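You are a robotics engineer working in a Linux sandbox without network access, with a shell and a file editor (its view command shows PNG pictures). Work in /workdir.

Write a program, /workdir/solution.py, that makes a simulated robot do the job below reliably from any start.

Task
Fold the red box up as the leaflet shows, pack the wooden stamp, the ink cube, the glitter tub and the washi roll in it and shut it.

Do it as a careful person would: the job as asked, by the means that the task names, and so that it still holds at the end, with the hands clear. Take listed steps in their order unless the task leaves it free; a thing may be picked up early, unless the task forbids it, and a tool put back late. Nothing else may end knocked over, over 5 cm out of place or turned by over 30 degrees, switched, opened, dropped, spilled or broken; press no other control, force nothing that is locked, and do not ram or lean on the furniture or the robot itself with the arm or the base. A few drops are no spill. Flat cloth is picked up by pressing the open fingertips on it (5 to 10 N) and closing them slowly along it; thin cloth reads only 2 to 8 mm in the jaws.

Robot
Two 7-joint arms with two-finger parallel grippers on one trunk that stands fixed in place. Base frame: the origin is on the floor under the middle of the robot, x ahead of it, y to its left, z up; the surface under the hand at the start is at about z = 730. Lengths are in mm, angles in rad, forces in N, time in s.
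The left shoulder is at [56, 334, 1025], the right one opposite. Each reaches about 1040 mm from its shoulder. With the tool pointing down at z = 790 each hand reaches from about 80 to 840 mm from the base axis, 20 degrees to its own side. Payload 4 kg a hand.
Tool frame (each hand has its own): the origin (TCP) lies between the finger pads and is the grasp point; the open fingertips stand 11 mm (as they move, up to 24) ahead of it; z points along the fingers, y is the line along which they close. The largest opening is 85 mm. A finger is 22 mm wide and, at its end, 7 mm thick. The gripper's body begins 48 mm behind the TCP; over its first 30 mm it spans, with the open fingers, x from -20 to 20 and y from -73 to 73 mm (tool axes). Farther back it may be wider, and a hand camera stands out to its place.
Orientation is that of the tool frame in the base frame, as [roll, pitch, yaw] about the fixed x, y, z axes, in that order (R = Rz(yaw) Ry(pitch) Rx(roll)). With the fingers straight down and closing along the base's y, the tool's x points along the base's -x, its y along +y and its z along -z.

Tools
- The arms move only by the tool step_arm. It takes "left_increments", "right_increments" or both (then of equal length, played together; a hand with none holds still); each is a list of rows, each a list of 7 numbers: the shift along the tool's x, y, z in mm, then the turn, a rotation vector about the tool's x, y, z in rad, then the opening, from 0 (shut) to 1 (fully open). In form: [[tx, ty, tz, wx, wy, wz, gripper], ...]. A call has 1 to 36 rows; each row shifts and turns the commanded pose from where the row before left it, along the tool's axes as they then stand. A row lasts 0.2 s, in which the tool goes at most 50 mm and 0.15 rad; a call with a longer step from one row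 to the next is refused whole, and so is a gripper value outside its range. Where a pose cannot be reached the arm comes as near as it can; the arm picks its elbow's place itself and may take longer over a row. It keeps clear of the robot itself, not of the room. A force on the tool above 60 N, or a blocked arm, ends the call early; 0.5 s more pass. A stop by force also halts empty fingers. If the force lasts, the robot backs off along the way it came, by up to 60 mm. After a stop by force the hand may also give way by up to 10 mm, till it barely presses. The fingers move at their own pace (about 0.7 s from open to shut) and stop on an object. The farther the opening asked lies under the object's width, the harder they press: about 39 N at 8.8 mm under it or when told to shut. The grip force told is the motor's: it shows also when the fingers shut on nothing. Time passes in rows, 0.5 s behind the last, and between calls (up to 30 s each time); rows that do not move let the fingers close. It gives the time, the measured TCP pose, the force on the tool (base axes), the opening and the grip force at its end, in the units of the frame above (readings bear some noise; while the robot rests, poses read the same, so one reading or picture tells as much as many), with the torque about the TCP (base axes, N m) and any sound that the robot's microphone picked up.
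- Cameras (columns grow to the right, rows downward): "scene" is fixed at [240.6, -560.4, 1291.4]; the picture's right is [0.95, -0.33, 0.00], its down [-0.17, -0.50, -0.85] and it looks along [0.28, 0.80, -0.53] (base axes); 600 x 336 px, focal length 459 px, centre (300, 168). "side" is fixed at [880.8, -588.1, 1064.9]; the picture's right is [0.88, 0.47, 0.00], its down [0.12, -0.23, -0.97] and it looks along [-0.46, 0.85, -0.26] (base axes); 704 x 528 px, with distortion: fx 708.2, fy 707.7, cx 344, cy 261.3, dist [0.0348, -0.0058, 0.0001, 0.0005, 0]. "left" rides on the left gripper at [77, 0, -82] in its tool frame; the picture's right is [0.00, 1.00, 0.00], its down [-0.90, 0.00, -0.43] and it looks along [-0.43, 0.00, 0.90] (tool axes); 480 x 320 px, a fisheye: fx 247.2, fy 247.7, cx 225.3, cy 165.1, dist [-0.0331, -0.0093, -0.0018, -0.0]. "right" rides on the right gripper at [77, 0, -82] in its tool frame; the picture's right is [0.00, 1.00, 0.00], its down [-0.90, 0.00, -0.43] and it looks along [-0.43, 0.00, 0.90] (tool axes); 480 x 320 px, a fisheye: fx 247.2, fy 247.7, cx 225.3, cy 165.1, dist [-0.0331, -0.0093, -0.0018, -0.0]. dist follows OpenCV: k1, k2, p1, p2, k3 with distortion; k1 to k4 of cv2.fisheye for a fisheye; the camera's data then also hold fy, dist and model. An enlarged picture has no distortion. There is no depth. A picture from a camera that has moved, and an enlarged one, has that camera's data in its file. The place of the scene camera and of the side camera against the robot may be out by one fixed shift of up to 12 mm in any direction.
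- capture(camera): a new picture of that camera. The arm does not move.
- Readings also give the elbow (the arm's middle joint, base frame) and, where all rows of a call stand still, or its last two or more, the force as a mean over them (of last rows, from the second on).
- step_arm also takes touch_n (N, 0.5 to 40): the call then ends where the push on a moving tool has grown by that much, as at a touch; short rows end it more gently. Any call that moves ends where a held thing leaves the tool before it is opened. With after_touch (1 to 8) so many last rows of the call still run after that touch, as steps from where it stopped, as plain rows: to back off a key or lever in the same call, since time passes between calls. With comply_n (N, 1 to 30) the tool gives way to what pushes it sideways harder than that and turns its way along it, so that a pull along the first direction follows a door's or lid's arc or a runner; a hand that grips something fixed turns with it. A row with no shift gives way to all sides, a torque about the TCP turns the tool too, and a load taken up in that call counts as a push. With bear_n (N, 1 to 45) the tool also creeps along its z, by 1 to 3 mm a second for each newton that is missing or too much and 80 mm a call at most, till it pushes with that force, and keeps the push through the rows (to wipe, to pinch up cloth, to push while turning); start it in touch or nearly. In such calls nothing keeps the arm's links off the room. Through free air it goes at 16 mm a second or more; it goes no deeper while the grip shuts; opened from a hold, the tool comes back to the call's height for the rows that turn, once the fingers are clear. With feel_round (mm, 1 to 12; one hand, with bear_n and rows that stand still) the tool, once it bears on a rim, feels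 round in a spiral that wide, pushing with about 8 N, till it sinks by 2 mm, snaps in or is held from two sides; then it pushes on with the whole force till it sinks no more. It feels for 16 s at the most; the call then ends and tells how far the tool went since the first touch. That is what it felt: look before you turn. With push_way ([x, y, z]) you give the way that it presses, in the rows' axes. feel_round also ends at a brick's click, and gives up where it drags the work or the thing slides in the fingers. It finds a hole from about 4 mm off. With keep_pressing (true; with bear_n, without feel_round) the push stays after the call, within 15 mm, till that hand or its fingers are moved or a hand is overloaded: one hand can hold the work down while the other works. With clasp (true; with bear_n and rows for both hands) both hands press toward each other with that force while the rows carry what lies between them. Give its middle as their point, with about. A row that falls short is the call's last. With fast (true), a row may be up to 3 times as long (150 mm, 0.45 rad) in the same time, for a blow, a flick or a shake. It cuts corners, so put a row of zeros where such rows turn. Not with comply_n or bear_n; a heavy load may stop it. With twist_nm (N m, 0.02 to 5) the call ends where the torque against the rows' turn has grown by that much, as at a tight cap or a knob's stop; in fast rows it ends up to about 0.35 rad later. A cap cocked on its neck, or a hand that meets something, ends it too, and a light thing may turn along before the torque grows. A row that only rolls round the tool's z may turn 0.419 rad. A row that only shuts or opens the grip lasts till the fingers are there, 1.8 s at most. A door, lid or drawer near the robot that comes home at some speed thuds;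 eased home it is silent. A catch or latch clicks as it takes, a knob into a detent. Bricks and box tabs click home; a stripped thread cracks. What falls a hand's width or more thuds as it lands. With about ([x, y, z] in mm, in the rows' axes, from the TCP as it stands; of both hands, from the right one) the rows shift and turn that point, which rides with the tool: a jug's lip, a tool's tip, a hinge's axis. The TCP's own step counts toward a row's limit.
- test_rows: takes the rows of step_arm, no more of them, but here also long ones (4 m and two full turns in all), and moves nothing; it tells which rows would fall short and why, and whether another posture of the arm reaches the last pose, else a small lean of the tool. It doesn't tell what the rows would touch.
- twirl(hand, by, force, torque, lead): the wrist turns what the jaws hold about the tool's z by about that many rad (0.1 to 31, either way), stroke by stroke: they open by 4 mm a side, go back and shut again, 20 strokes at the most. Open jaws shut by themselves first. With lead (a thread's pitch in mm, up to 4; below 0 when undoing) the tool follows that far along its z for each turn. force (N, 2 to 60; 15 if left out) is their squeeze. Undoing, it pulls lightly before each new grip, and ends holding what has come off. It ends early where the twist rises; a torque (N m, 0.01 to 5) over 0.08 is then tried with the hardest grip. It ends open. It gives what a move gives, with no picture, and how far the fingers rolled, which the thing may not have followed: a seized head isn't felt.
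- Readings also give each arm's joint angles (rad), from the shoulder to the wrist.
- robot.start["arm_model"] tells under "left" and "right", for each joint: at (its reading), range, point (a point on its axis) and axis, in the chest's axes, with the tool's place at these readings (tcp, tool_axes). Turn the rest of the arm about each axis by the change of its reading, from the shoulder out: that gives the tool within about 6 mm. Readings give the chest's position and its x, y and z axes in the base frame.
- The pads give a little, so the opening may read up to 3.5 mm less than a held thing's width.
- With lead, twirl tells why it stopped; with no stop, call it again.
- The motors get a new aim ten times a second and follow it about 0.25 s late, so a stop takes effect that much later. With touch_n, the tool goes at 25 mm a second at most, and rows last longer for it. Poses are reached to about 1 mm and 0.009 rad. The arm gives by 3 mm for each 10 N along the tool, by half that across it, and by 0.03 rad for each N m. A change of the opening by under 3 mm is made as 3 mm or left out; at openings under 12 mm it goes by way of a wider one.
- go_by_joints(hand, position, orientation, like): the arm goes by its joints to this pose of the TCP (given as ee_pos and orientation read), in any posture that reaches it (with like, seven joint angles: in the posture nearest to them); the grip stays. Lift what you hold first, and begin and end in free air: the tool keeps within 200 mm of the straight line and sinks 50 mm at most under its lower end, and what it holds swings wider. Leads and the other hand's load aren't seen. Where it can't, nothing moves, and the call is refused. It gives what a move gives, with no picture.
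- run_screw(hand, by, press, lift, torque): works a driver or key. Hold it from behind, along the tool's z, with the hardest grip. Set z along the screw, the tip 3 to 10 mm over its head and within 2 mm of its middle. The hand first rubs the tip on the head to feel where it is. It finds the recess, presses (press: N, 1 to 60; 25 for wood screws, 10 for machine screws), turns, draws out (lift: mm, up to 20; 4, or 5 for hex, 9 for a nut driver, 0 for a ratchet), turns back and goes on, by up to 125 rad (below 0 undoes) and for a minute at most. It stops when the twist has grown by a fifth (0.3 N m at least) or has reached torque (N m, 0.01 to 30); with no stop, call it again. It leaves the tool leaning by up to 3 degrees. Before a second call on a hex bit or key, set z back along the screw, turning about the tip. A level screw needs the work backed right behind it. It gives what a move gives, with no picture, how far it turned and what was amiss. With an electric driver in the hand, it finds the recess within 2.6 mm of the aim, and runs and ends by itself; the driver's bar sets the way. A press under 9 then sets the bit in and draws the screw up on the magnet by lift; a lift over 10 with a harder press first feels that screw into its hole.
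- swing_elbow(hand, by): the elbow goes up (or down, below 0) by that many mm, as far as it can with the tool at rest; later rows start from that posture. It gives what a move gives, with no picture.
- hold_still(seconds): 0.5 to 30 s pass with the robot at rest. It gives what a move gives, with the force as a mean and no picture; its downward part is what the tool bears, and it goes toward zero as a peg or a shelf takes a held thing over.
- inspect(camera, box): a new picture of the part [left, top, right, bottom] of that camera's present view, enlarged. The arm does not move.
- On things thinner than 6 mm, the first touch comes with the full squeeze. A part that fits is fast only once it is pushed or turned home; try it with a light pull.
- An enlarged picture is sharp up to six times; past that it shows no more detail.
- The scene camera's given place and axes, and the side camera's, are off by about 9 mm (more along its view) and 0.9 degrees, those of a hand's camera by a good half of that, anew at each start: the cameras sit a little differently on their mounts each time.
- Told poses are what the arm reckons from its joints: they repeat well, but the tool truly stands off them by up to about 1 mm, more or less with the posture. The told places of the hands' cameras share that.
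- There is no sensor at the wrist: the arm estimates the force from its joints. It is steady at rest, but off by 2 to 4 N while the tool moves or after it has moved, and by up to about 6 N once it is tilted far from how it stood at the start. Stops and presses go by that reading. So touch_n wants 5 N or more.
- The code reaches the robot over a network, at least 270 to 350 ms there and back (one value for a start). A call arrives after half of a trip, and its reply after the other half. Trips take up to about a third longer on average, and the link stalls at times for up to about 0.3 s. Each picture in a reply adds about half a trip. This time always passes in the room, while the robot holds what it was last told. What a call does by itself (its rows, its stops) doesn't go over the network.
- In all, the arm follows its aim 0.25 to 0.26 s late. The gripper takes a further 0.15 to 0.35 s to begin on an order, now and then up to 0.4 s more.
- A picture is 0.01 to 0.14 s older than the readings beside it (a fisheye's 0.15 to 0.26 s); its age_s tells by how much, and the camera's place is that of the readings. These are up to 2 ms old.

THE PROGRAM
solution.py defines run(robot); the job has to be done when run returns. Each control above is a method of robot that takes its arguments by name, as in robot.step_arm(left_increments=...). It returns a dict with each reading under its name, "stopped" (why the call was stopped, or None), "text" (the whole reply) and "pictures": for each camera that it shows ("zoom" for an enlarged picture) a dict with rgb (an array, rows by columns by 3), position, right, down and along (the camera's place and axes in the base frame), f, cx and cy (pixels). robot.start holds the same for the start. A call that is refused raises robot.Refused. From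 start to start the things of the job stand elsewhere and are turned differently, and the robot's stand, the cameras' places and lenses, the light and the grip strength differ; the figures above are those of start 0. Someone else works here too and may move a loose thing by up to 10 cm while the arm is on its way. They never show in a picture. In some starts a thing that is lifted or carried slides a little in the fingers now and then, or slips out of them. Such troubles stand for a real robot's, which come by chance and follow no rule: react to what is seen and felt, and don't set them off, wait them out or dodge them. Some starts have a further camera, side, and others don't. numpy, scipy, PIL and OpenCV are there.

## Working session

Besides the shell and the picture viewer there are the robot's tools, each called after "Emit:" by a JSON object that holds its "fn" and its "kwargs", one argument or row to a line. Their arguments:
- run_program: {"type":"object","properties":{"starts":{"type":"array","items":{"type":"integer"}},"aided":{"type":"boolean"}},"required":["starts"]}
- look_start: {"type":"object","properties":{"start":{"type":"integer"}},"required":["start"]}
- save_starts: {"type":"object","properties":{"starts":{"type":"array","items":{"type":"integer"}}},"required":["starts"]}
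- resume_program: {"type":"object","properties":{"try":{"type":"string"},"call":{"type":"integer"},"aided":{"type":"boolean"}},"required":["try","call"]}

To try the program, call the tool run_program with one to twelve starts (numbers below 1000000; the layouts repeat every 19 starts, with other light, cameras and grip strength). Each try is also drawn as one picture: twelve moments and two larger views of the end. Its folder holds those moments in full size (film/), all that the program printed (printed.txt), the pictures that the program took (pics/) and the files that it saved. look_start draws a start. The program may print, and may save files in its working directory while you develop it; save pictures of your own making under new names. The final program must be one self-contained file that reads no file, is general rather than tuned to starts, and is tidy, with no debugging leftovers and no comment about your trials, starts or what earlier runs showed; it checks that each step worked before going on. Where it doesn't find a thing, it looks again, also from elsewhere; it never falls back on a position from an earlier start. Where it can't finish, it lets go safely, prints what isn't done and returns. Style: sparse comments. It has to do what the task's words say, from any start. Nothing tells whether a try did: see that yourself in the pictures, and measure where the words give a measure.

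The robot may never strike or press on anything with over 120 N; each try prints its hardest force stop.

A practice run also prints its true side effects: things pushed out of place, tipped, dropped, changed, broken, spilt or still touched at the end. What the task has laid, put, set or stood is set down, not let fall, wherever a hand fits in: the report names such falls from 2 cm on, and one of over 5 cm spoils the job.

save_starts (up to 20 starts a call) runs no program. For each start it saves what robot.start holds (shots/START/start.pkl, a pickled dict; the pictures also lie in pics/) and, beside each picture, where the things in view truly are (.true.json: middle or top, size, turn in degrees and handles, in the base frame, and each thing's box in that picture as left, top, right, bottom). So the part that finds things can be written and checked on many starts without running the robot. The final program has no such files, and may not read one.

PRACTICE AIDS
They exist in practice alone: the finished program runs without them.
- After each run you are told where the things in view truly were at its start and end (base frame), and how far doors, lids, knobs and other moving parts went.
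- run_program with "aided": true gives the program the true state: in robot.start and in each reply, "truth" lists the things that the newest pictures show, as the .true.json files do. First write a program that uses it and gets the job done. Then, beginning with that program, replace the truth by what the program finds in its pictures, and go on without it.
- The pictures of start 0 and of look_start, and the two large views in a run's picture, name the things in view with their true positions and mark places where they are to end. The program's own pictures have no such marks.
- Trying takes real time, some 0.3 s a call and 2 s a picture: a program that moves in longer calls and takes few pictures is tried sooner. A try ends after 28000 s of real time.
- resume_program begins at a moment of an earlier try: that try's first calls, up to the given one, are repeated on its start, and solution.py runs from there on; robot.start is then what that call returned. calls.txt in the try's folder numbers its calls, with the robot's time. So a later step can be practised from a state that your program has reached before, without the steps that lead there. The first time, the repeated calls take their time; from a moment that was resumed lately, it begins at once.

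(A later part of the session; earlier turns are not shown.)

```bash
cd /workdir && cat src/a_rig.py
```

```text
"""Folds the red mailer box, packs the four things in it and shuts it."""
import itertools
import re

import cv2
import numpy as np
from scipy.spatial.transform import Rotation as Rot

TABLE = 730.0
CARD = 2.6
UP = np.array([0.0, 0.0, 1.0])
HANDS = ('left', 'right')
SIDE = {'left': 1, 'right': -1}


class Trouble(Exception):
    pass


def vec(*v):
    return np.array(v, float).ravel()


def sin(a):
    return np.sin(np.radians(a))


def cos(a):
    return np.cos(np.radians(a))


def unit(v):
    return vec(v) / np.linalg.norm(v)


def wrap(a, period=360):
    return (a + period / 2) % period - period / 2


def aim(z, x):
    z = unit(z)
    y = unit(np.cross(z, x))
    return Rot.from_matrix(np.c_[np.cross(y, z), y, z])


class Frame:
    """A place on the table. For the box: origin mid-floor, y toward the lid."""

    def __init__(self, x, y, yaw):
        self.x, self.y, self.yaw = x, y, yaw
        self.origin = vec(x, y, TABLE)
        self.axes = Rot.from_euler('z', yaw, degrees=True).as_matrix()

    def at(self, *v):
        return self.origin + self.way(*v)

    def way(self, *v):
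        return self.axes @ vec(*v)

    def local(self, p):
        return (p - self.origin) @ self.axes

    def tool(self, camera, x=0, y=0):
        """Fingers down and leaning by x, y degrees; the camera on the side given."""
        return aim(self.way(-sin(x) / cos(x), -sin(y) / cos(y), -1), self.way(*camera, 0))


# ---------------------------------------------------------------- arms

def tip_ahead(opening):
    return np.sqrt(57.15 ** 2 - (opening / 2 - 6.3) ** 2) - 33.35


def tcp_of(tip, turn, opening):
    return tip - turn.apply([0, 0, tip_ahead(opening)])


def tip_drop(turn):
    """How far the lowest corner of the shut fingers lies under their middle."""
    m = turn.as_matrix()
    return 11 * abs(m[2, 0]) + 7.5 * abs(m[2, 1])


def stretch(hand, p):
    return np.hypot(p[0] - 56, p[1] - SIDE[hand] * 334)


def inward(hand, p):
    return np.degrees(np.arctan2(334 - SIDE[hand] * p[1], p[0] - 56))


def heading(hand, p, twist):
    """Bearing of the camera, turned inward by twist from facing its own shoulder."""
    return 180 + SIDE[hand] * (twist - inward(hand, p))


def twist_of(hand, p, bearing):
    return (SIDE[hand] * (bearing - 180) + inward(hand, p)) % 360


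def upright(bearing, lean=0):
    """Fingers down, the camera toward the bearing, the hand leaning that way."""
    way = vec(cos(bearing), sin(bearing), 0)
    return aim(-UP * cos(lean) - way * sin(lean), way)


class Rig:
    """Moves the hands through poses: (middle of the fingertips, rotation, opening)."""

    def __init__(self, robot):
        self.robot, self.reply = robot, robot.start
        self.goal = {h: self.pose(h, np.clip(self.width(h), 0, 85)) for h in HANDS}
        self.laden = False
        self.clicks = 0

    def pose(self, hand, opening):
        turn = Rot.from_euler('xyz', self.reply[hand + '_orientation'])
        return vec(self.reply[hand + '_ee_pos']) + turn.apply([0, 0, tip_ahead(opening)]), turn, opening

    def tip(self, hand):
        return self.pose(hand, self.goal[hand][2])[0]

    def give(self, hand):
        return self.tip(hand) - self.goal[hand][0]

    def width(self, hand):
        return self.reply[hand + '_grip_width']

    def call(self, name, **args):
        self.reply = getattr(self.robot, name)(**args)
        self.clicks += sum(line.count('click') for line in self.reply['text'].splitlines() if 'heard' in line)
        return self.reply['stopped']

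    @staticmethod
    def subdivide(pose, path, step):
        poses = []
        for end in path:
            spin = (pose[1].inv() * end[1]).as_rotvec()
            n = int(max(np.linalg.norm(tcp_of(*end) - tcp_of(*pose)) / step, np.linalg.norm(spin) / 0.13)) + 1
            poses += [(pose[0] + (end[0] - pose[0]) * t, pose[1] * Rot.from_rotvec(spin * t),
                       pose[2] + (end[2] - pose[2]) * t) for t in np.arange(1, n + 1) / n]
            pose = end
        return poses

    @staticmethod
    def row(a, b):
        back = a[1].inv()
        return [*map(float, back.apply(tcp_of(*b) - tcp_of(*a))), *map(float, (back * b[1]).as_rotvec()),
                float(np.clip(b[2] / 85, 0, 1))]

    def move(self, paths, step=40, **guard):
        """Returns False where a guarded move touched something or the load was lost."""
        todo = {h: self.subdivide(self.goal[h], path, step) for h, path in paths.items()}
        while any(todo.values()):
            n, rows = min(36, max(map(len, todo.values()))), {}
            for h, poses in todo.items():
                run = [self.goal[h]] + poses[:n]
                run += run[-1:] * (n + 1 - len(run))
                rows[h + '_increments'] = [self.row(a, b) for a, b in zip(run, run[1:])]
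                self.goal[h] = run[-1]
            why = self.call('step_arm', **rows, **guard)
            short = 'out of reach' in self.reply['text']
            if not why and not short:
                todo = {h: poses[n:] for h, poses in todo.items()}
                continue
            found = re.search(r'row (\d+)', why or '') or re.search(r'in row (\d+)', self.reply['text'])
            done = int(found[1]) - 1 if found else n - 1
            rest = {h: todo.get(h, [])[done:] or [self.goal[h]] for h in HANDS}
            for h in HANDS if why else paths:
                self.goal[h] = self.pose(h, rest[h][0][2])
            lost = 'left the tool' in (why or '')
            if lost and not self.laden:
                # Letting go of card that was only pressed on is told as a loss, too.
                todo = {h: self.subdivide(self.goal[h], rest[h][:1], 10) + rest[h][1:] for h in HANDS}
            elif lost or (why and guard):
                return False
            else:
                raise Trouble(why or 'a pose was out of reach')
        return True

    def go(self, hand, tip, turn=None, opening=None, **how):
        _, old_turn, old_opening = self.goal[hand]
        pose = tip, old_turn if turn is None else turn, old_opening if opening is None else opening
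        return self.move({hand: [pose]}, **how)

    def by(self, hand, shift, **how):
        return self.go(hand, self.goal[hand][0] + shift, **how)

    def grip(self, hand, opening):
        tip, turn, old = self.goal[hand]
        return self.go(hand, tip + turn.apply([0, 0, tip_ahead(opening) - tip_ahead(old)]), opening=opening)

    def wait(self, seconds):
        self.call('hold_still', seconds=seconds)

    def swing(self, hand, tip, turn, posture):
        opening = self.goal[hand][2]
        why = self.call('go_by_joints', hand=hand, position=[*map(float, tcp_of(tip, turn, opening))],
                        orientation=[*map(float, turn.as_euler('xyz'))], like=[*map(float, posture)])
        self.goal[hand] = self.pose(hand, opening) if why else (tip, turn, opening)
        if why:
            raise Trouble(why)

    def station(self, hand, tip, twist):
        """Fingers down, elbow up, in the arm's own upright plane."""
        posture = [np.radians(inward(hand, tip)), 0.5, 0, 1.6, 0, 1.05, 3.1 - np.radians(twist)]
        self.swing(hand, tip, upright(heading(hand, tip, twist)), posture)

    def carry(self, hand, stops, twists, lean):
        """Through the stops, the wrist turning between the twists without crossing its limit."""
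        opening, tips = self.goal[hand][2], [self.goal[hand][0], *stops]
        ends = np.r_[0, np.cumsum(np.linalg.norm(np.diff(tips, axis=0), axis=1) + 1)]
        path = []
        for s in np.union1d(ends[1:], np.linspace(0, ends[-1], 5)[1:-1]):
            tip = vec([np.interp(s, ends, c) for c in np.transpose(tips)])
            twist = np.interp(s, [0, ends[-2] or ends[-1]], twists)
            path.append((tip, upright(heading(hand, tip, twist), lean), opening))
        return self.move({hand: path}, step=25)

    def rise(self, hand, height):
        if self.goal[hand][0][2] < TABLE + height - 1:
            self.go(hand, vec(*self.goal[hand][0][:2], TABLE + height))

    def press(self, hand, spot, turn, depth):
        floor = spot + UP * (CARD + tip_drop(turn))
        self.go(hand, floor + UP * 6, turn, 0)
        self.go(hand, floor - UP * depth, step=7)

    def ease(self, hand, rise=0):
        tip, (_, turn, opening) = self.tip(hand), self.goal[hand]
        self.move({hand: [(tip + UP * 4, turn, opening), (tip + UP * 15, turn, opening)]}, step=10)
        if rise:
            self.by(hand, UP * rise)
```

```bash
cd /workdir && cat src/b_eyes.py
```

```text
# ---------------------------------------------------------------- the box as a model

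# Parent and corners of each panel in the flat blank, counter-clockwise from its hinge.
OUTLINES = {
    'floor': (None, [(81.5, 71.5), (-81.5, 71.5), (-81.5, -71.5), (81.5, -71.5)]),
    'front wall': ('floor', [(83, -71.5), (-83, -71.5), (-83, -119.5), (83, -119.5)]),
    'wall top': ('front wall', [(79, -119.5), (-79, -119.5), (-79, -126.5), (79, -126.5)]),
    'inner wall': ('wall top', [(78.7, -126.5), (-78.7, -126.5), (-75.7, -171.8), (75.7, -171.8)]),
    'tab': ('inner wall', [(61, -171.8), (28, -171.8), (28, -174.5), (61, -174.5)]),
    'back wall': ('floor', [(-81, 71.5), (81, 71.5), (81, 119.5), (-81, 119.5)]),
    'lid': ('back wall', [(-77.5, 119.5), (77.5, 119.5), (77.5, 253.5), (-77.5, 253.5)]),
    'flap': ('lid', [(-72, 253.5), (72, 253.5), (61, 292), (-61, 292)]),
    'side': ('floor', [(81.5, 68), (81.5, -68), (129.7, -68), (129.7, 68)]),
    'front ear': ('side', [(127.8, -68), (85, -68), (85, -127.5), (117, -127.5), (127.8, -107)]),
    'back ear': ('side', [(85, 68), (127.8, 68), (127.8, 105), (117, 124), (85, 124)]),
    'wing': ('lid', [(77.5, 246), (77.5, 123.5), (100, 139), (117.2, 168), (117.2, 230.7)]),
}
PAIRED = ('tab', 'side', 'front ear', 'back ear', 'wing')
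TRAY = ('side', 'front ear', 'back ear', 'front wall', 'wall top', 'inner wall')


class Slab:
    """A convex plate in its own xy plane."""

    def __init__(self, corners, thickness):
        self.corners = np.c_[corners, np.zeros(len(corners))]
        self.sides = np.roll(self.corners, -1, 0) - self.corners
        outward = np.cross(self.sides, UP) / np.linalg.norm(self.sides, axis=1)[:, None]
        self.normals = np.r_[[UP, -UP], outward]
        self.limits = np.r_[[thickness / 2] * 2, (outward * self.corners).sum(1)]

    def hit(self, place, eye, rays):
        """Where the rays enter it (inf if they miss), and whether through a face."""
        normals = self.normals @ place[0].T
        slope = rays @ normals.T + 1e-12
        t = (self.limits - normals @ (eye - place[1])) / slope
        entries = np.where(slope < 0, t, -np.inf)
        entry = entries.max(1)
        inside = (entry > 0) & (entry < np.where(slope > 0, t, np.inf).min(1))
        return np.where(inside, entry, np.inf), entries.argmax(1) < 2


PANELS = {(name, s): Slab(corners if s >= 0 else np.roll(corners[::-1], 2, 0) * [-1, 1], CARD)
          for name, (_, corners) in OUTLINES.items() for s in ((1, -1) if name in PAIRED else (0,))}


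def parent_of(key):
    name = OUTLINES[key[0]][0]
    return name, key[1] * (name in PAIRED)


def panel_places(box, folds):
    """Rotation and shift of every panel, from the flat blank to the room."""
    places = {(None, 0): (box.axes, box.at(0, 0, CARD / 2))}
    for key, slab in PANELS.items():
        turn, shift = places[parent_of(key)]
        fold = cv2.Rodrigues(unit(slab.sides[0]) * np.radians(folds[key]))[0]
        places[key] = turn @ fold, shift + turn @ (slab.corners[0] - fold @ slab.corners[0])
    return [places[key] for key in PANELS]


def placed(places, index, local):
    turns, shifts = (np.array(part)[OWNER[index]] for part in zip(*places))
    return np.einsum('nij,nj->ni', turns, local) + shifts


def rim_points():
    """Points on the panels' edges: panel, point, direction, and whether the edge is cut there."""
    found = [(k, corner + t * side, unit(side))
             for k, slab in enumerate(PANELS.values()) for corner, side in zip(slab.corners, slab.sides)
             for n in [int(np.linalg.norm(side) / 5)] for t in (np.arange(n) + 1) / (n + 1)]
    owner, points, ways = map(np.array, zip(*found))
    cut = np.ones(len(points), bool)
    for slab in PANELS.values():
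        start, line = slab.corners[0], slab.sides[0]
        t = np.clip((points - start) @ line / (line @ line), 0, 1)
        cut &= np.linalg.norm(points - start - t[:, None] * line, axis=1) > 1
    return owner, points, ways, cut


OWNER, RIM, RIM_WAY, CUT = rim_points()


# ---------------------------------------------------------------- pictures

def hand_slabs(tcp, turn, opening):
    """Generous outlines of a hand, which hides what lies behind it."""
    k, tip = opening / 2, tip_ahead(opening) + 3
    place = turn.as_matrix()[:, [1, 2, 0]], tcp
    finger = np.array([(k - 4, tip), (k - 4, -50), (k + 26, -50), (k + 17, tip)])
    link = np.array([(k, tip - 38), (0, -80), (78, -80), (k + 42, tip - 42)])
    parts = [(p, 30) for p in (finger, link)] + [(p[::-1] * [-1, 1], 30) for p in (finger, link)]
    parts += [([(-55, -55), (-55, -330), (55, -330), (55, -55)], 90)]
    return [(Slab(*part), place) for part in parts]


class View:
    """A hand camera's picture; the mount is the camera's shift and turn from its told place."""

    def __init__(self, picture, hand, reply):
        self.hand, self.lens = hand, picture
        self.rgb = np.float32(picture['rgb'])
        self.axes = np.c_[picture['right'], picture['down'], picture['along']]
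        self.red = self.rgb[..., 0] - 1.25 * self.rgb[..., 1]
        self.blinds = []
        for h in HANDS:
            self.blinds += hand_slabs(vec(reply[h + '_ee_pos']), Rot.from_euler('xyz', reply[h + '_orientation']),
                                      np.clip(reply[h + '_grip_width'], 0, 85))[:4 if h == hand else 5]

    def eye(self, mount):
        return self.lens['position'] + self.axes @ mount[:3]

    def project(self, points, mount):
        lens = self.lens
        p = (points - self.eye(mount)) @ self.axes @ cv2.Rodrigues(np.radians(mount[3:]))[0]
        r = np.hypot(p[..., 0], p[..., 1]) + 1e-9
        angle = np.minimum(np.arctan2(r, p[..., 2]), 1.4)
        scale = angle * np.polyval([*lens['dist'][::-1], 1], angle ** 2) / r
        return p[..., :2] * scale[..., None] * [lens['f'], lens['fy']] + [lens['cx'], lens['cy']]

    def shows(self, pixels, margin=5):
        return (((pixels > margin) & (pixels < vec(self.rgb.shape[1::-1]) - margin)).all(-1)
                & (np.linalg.norm(pixels - [self.lens['cx'], self.lens['cy']], axis=-1) < self.lens['f'] - margin))

    def hidden(self, points, mount):
        eye = self.eye(mount)
        return np.any([slab.hit(place, eye, points - eye)[0] < 1 for slab, place in self.blinds], axis=0)

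    @staticmethod
    def sample(image, pixels):
        return cv2.remap(image, np.float32(pixels - 0.5), None, cv2.INTER_LINEAR, borderMode=cv2.BORDER_REPLICATE)

    def level(self, image, mount, xs, ys, height):
        """The image as seen on a level grid, and where it is seen at all."""
        points = np.stack(np.broadcast_arrays(xs[:, None], ys, TABLE + height), -1)
        pixels = self.project(points, mount)
        seen = self.shows(pixels, 2)
        seen[seen] = ~self.hidden(points[seen], mount)
        return self.sample(image, pixels), seen

    def rim_in_sight(self, box, folds, mount):
        """The rim points at which a red face should end in this picture, on the side facing the camera."""
        eye, places = self.eye(mount), panel_places(box, folds)
        facing = np.sign([(eye - shift) @ turn[:, 2] for turn, shift in places])
        local = RIM + UP * CARD / 2 * facing[OWNER, None]
        points = placed(places, ..., local)
        ways, rays = placed(places, ..., local + RIM_WAY) - points, points - eye
        out = np.cross(ways, rays) * -np.sign(local[:, 2:])
        out *= (np.linalg.norm(rays, axis=1) / np.linalg.norm(out, axis=1) / self.lens['f'])[:, None]

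        def first_hit(offset):
            t, face = zip(*[slab.hit(place, eye, rays + out * offset) for slab, place in zip(PANELS.values(), places)])
            nearest = np.argmin(t, 0)
            return np.where(np.isinf(np.min(t, 0)), -1, nearest), np.choose(nearest, face)
        (inner, on_face), (outer, past_face) = first_hit(-3), first_hit(2)
        clear = (outer < 0) & (first_hit(4)[0] < 0)
        pixels = self.project(points, mount)
        along = self.project(points + ways, mount) - pixels
        across = along[:, ::-1] * [1, -1] / np.linalg.norm(along, axis=1)[:, None]
        across *= np.sign(((self.project(points + out, mount) - pixels) * across).sum(1))[:, None]
        good = ((inner == OWNER) & on_face & (clear | CUT & (outer == OWNER) & ~past_face)
                & self.shows(pixels) & ~self.hidden(points, mount))
        return np.flatnonzero(good), local[good], pixels[good], across[good]

    def edges(self, pixels, across, reach):
        """How far along each normal the red ends, and whether it does within reach."""
        steps = np.arange(-reach - 3, reach + 3.1, 0.5)
        line = pixels[:, None] + steps[:, None] * across[:, None]
        beside = (across[:, ::-1] * [1, -1])[:, None]
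        red, light = (np.mean([self.sample(image, line + k * beside) for k in (-1.5, 0, 1.5)], axis=0)
                      for image in (self.red, self.rgb[..., 0]))
        share = red / (light + 8)
        before, after = slice(None, -8), slice(8, None)
        fall = red[:, 2:-6] - red[:, 6:-2]
        drop = fall / (red[:, before] + 10).clip(10)
        peak = (fall[:, 1:-1] >= fall[:, :-2]) & (fall[:, 1:-1] > fall[:, 2:])
        fits = ((share[:, before] > 0.33) & (share[:, after] < 0.65 * share[:, before]) & (drop > 0.25))[:, 1:-1]
        middle = steps[5:-5]
        best = np.where(peak & fits, abs(middle), np.inf).argmin(1)
        rows = np.arange(len(pixels))
        a, b, c = (fall[rows, best + k] for k in range(3))
        return middle[best] + 0.25 * (a - c) / np.minimum(a - 2 * b + c, -1e-6), (peak & fits)[rows, best]


class Fit:
    """The box's place, its folds and the cameras' mounts, fitted to the red edges in some views."""

    def __init__(self, views, box, folds, mounts, loose, reaches=(14, 8, 4, 3), calibrating=False):
        self.views = views
        prior = np.r_[box.x, box.y, box.yaw, [folds[key] for key in PANELS], mounts['left'], mounts['right']]
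        sigma = np.r_[vec(10, 10, 3) * (10 if calibrating else 1), [loose.get(key, 0) for key in PANELS],
                      np.tile([5, 5, 5, 0.5, 0.5, 0.5], 2) * calibrating]
        state, free = prior.copy(), np.flatnonzero(sigma)
        for reach in reaches:
            self.match(state, reach)
            for _ in range(3):
                miss = self.misses(state)
                slopes = np.array([self.misses(state + 0.05 * np.eye(len(state))[i]) - miss for i in free]) / 0.05
                weighted = slopes / (1 + (miss / (reach / 5)) ** 2) ** 2 / 2
                state[free] -= np.linalg.solve(weighted @ slopes.T + np.diag(sigma[free] ** -2.0),
                                               weighted @ miss + (state - prior)[free] / sigma[free] ** 2)
        self.box, self.folds, self.mounts = self.unpack(state)
        self.found = np.concatenate([m[0] for m in self.matches])[abs(self.misses(state)) < 1.5]
        self.support = len(self.found) / (len(self.sought) + 10)
        self.merit = 2 * len(self.found) - len(self.sought)

    @staticmethod
    def unpack(state):
        return Frame(*state[:3]), dict(zip(PANELS, state[3:])), dict(zip(HANDS, state[-12:].reshape(2, 6)))

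    def match(self, state, reach):
        box, folds, mounts = self.unpack(state)
        self.matches, sought = [], []
        for view in self.views:
            index, local, pixels, across = view.rim_in_sight(box, folds, mounts[view.hand])
            shift, ok = view.edges(pixels, across, reach) if len(index) else (np.zeros(0), np.zeros(0, bool))
            self.matches.append((index[ok], local[ok], (pixels + shift[:, None] * across)[ok], across[ok]))
            sought.append(index)
        self.sought = np.concatenate(sought)

    def misses(self, state):
        box, folds, mounts = self.unpack(state)
        places = panel_places(box, folds)
        return np.concatenate([
            ((view.project(placed(places, index, local), mounts[view.hand]) - target) * across).sum(1)
            for view, (index, local, target, across) in zip(self.views, self.matches)])


def box_guesses(views, mounts, folds):
    """The places where the box's footprint covers the most red."""
    xs, ys = np.arange(0.0, 900, 5), np.arange(-700.0, 700, 5)
    evidence = np.zeros((len(xs), len(ys)), np.float32)
    for view in views:
        share, seen = view.level(view.red / (view.rgb[..., 0] + 8), mounts[view.hand], xs, ys, CARD)
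        evidence += seen * np.sign(share - 0.3)
    best = []
    for yaw in range(0, 360, 4):
        footprint = np.zeros((121, 121), np.float32)
        for slab, (turn, shift) in zip(PANELS.values(), panel_places(Frame(0, 0, yaw), folds)):
            cv2.fillConvexPoly(footprint, np.int32(((slab.corners @ turn.T + shift)[:, 1::-1] / 5 + 60) * 16), 1, shift=4)
        score = cv2.filter2D(evidence.clip(-1, 1), -1, footprint, borderType=cv2.BORDER_CONSTANT)
        i, j = np.unravel_index(score.argmax(), score.shape)
        best.append((score[i, j], xs[i], ys[j], yaw))
    peaks = [b for k, b in enumerate(best) if b == max(best[(k + d) % len(best)] for d in range(-3, 4))]
    return [Frame(*peak[1:]) for peak in sorted(peaks)[-3:]]


# ---------------------------------------------------------------- the four things

KINDS = {'wooden stamp': (36, 46, 21), 'ink cube': (34, 34, 19), 'glitter tub': (40, 40, 22), 'washi roll': (42, 42, 20)}
STAMP, INK, TUB, WASHI = KINDS
ROUND = (TUB, WASHI)


def ramp(x, low, high):
    return np.clip((x - low) / (high - low), 0, 1)


def outline(name, place):
    angles = np.arange(0, 360, 15)
    ring = np.c_[cos(angles), sin(angles), 0 * angles]
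    if name not in ROUND:
        ring /= abs(ring).max(1, keepdims=True)
    return place.origin + ring * KINDS[name] / 2 @ place.axes.T


def hues(rgb):
    """Log ratios of red and of blue to green, log brightness, and whether the red is clipped."""
    rgb = cv2.GaussianBlur(rgb, (0, 0), 0.7)
    log = np.log(rgb + 6)
    return np.dstack([log[..., 0] - log[..., 1], log[..., 2] - log[..., 1], log.mean(-1), ramp(rgb[..., 0], 243, 251)])


def likeness(hue):
    """How much each pixel looks like each thing, like bare table or card, and like dark print.

    The hues are relative to the table's.
    """
    u, v, light, clipped = np.moveaxis(hue, -1, 0)
    u = u + clipped * np.maximum(0, np.minimum(-0.9 * v, 0.14) - u)
    pale, yellow, card = ramp(v + 0.5 * u, 0.09, 0.16), ramp(-v - 0.8 * u, 0.15, 0.3), ramp(u, 0.4, 0.55)
    dark = ramp(cv2.dilate(light, np.ones((13, 13))) - light, 0.2, 0.5)
    maps = {STAMP: ramp(u - 0.5 * v, 0.07, 0.14) * (1 - pale) * (1 - yellow) * (1 - card),
            INK: pale * (1 - card) * ramp(light - cv2.GaussianBlur(light, (0, 0), 25), -0.7, -0.4),
            TUB: yellow * ramp(u, -0.3, -0.15),
            WASHI: ramp(-u, 0.2, 0.4)}
    ground = np.maximum(np.maximum(card, clipped), ramp(np.hypot(u, v), 0.2, 0.12))
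    return {name: np.float32(np.dstack([own, ground, dark])) for name, own in maps.items()}


def stencil(name, yaw, eye):
    """Masks, in mm cells about the middle of the thing's top, of its colour, its surroundings and its dark parts."""
    top = outline(name, Frame(0, 0, yaw))[:, :2] * (0.73 if name == TUB else 1)
    depth = {TUB: 0, INK: 12}.get(name, KINDS[name][2])
    foot = top + (eye[:2] - top) * depth / (eye[2] + depth)
    mask = np.zeros((101, 101), np.float32)
    cv2.fillConvexPoly(mask, cv2.convexHull(np.int32((np.r_[top, foot][:, ::-1] + 50) * 16)), 1, shift=4)
    around = (cv2.blur(mask, (21, 21)) > 1e-4) & (cv2.blur(mask, (7, 7)) < 1e-4)
    radius = np.hypot(*np.ogrid[-50:51, -50:51])
    low, high = {TUB: (16, 20), INK: (0, 7)}.get(name, (0, 0))
    return mask * (radius >= (14 if name == WASHI else 0)), around, np.float32((radius >= low) & (radius < high))


def sight(view, mount, look, name, spot):
    """Fits the thing's outline near the spot; returns how well it fits, and its place."""
    steps, height = np.arange(-68.0, 69), KINDS[name][2]
    patch, seen = view.level(look, mount, spot[0] + steps, spot[1] + steps, height)
    own, ground, dark = np.moveaxis(patch * seen[..., None], -1, 0).copy()
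    eye, fits = view.eye(mount) - vec(*spot, TABLE + height), []
    for yaw in [0] if name in ROUND else range(0, 180 if name == STAMP else 90, 3):
        mask, _, marks = stencil(name, yaw, eye)
        scores = (cv2.matchTemplate(own - np.float32(0.45 * seen), mask, cv2.TM_CCORR)
                  + 0.5 * cv2.matchTemplate(dark, marks, cv2.TM_CCORR))
        fits.append((scores.max(), yaw, np.unravel_index(scores.argmax(), scores.shape)))
    _, yaw, (i, j) = max(fits)
    mask, around, marks = stencil(name, yaw, eye)
    own, ground, dark, seen = (layer[i:i + 101, j:j + 101] for layer in (own, ground, dark, seen))
    around &= seen
    if around.sum() < 300:
        return 0, None
    score = own[mask > 0].mean() * (1 - own[around].mean()) * (0.5 + 0.5 * ground[around].mean())
    if marks.any():
        score *= 0.6 + 0.6 * dark[marks > 0].mean()
    return score, Frame(spot[0] + i - 18, spot[1] + j - 18, yaw)


class Eyes:
    def __init__(self, rig):
        self.rig = rig
        self.mounts = {h: np.zeros(6) for h in HANDS}
        self.table_hue = {h: vec(0.16, -0.28, 0, 0) for h in HANDS}

    def snap(self, hand):
        return View(self.rig.robot.capture(camera=hand)['pictures'][hand], hand, self.rig.reply)

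    def looks(self, view):
        hue = hues(view.rgb)
        table, seen = view.level(hue, self.mounts[view.hand], np.arange(330.0, 690, 8), np.arange(-480.0, 400, 8), 0)
        table = table[seen & (table[..., 0] < 0.5) & (table[..., 1] < -0.1) & (table[..., 3] == 0)]
        if len(table) > 300:
            self.table_hue[view.hand][:2] = np.median(table[:, :2], axis=0)
        return likeness(np.float32(hue - self.table_hue[view.hand]))

    def sightings(self, view, names):
        """Yields name, score, place and how steeply it is seen, for whatever looks like one of the things."""
        xs, ys = np.arange(260.0, 770, 3), np.arange(-620.0, 540, 3)
        mount, looks = self.mounts[view.hand], self.looks(view)
        eye = view.eye(mount)
        flat, seen = view.level(np.dstack([look[..., 0] for look in looks.values()]), mount, xs, ys, 15)
        flat *= (seen & (np.hypot(xs[:, None] - eye[0], ys - eye[1]) < 1.3 * (eye[2] - TABLE)))[..., None]
        blobs = cv2.GaussianBlur(flat, (0, 0), 3.5) - cv2.GaussianBlur(flat, (0, 0), 10)
        for name in names:
            blob = blobs[..., list(KINDS).index(name)].copy()
            for _ in range(3):
                i, j = np.unravel_index(blob.argmax(), blob.shape)
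                if blob[i, j] < 0.15:
                    break
                cv2.circle(blob, (int(j), int(i)), 12, 0, -1)
                score, place = sight(view, mount, looks[name], name, (xs[i], ys[j]))
                if score:
                    yield name, score, place, unit(eye - place.origin)[2]

    def things(self, views, expected, names=KINDS, doubt=0.58):
        """The best sighting of each thing; a poorer one will do where the thing is expected."""
        rated = {}
        for view in views:
            for name, score, place, steepness in self.sightings(view, names):
                score += 0.18 * (name in expected and np.linalg.norm(place.origin - expected[name].origin) < 20)
                if score > doubt and score * steepness > rated.get(name, [0])[0]:
                    rated[name] = score * steepness, place
        return {name: place for name, (_, place) in rated.items()}
```

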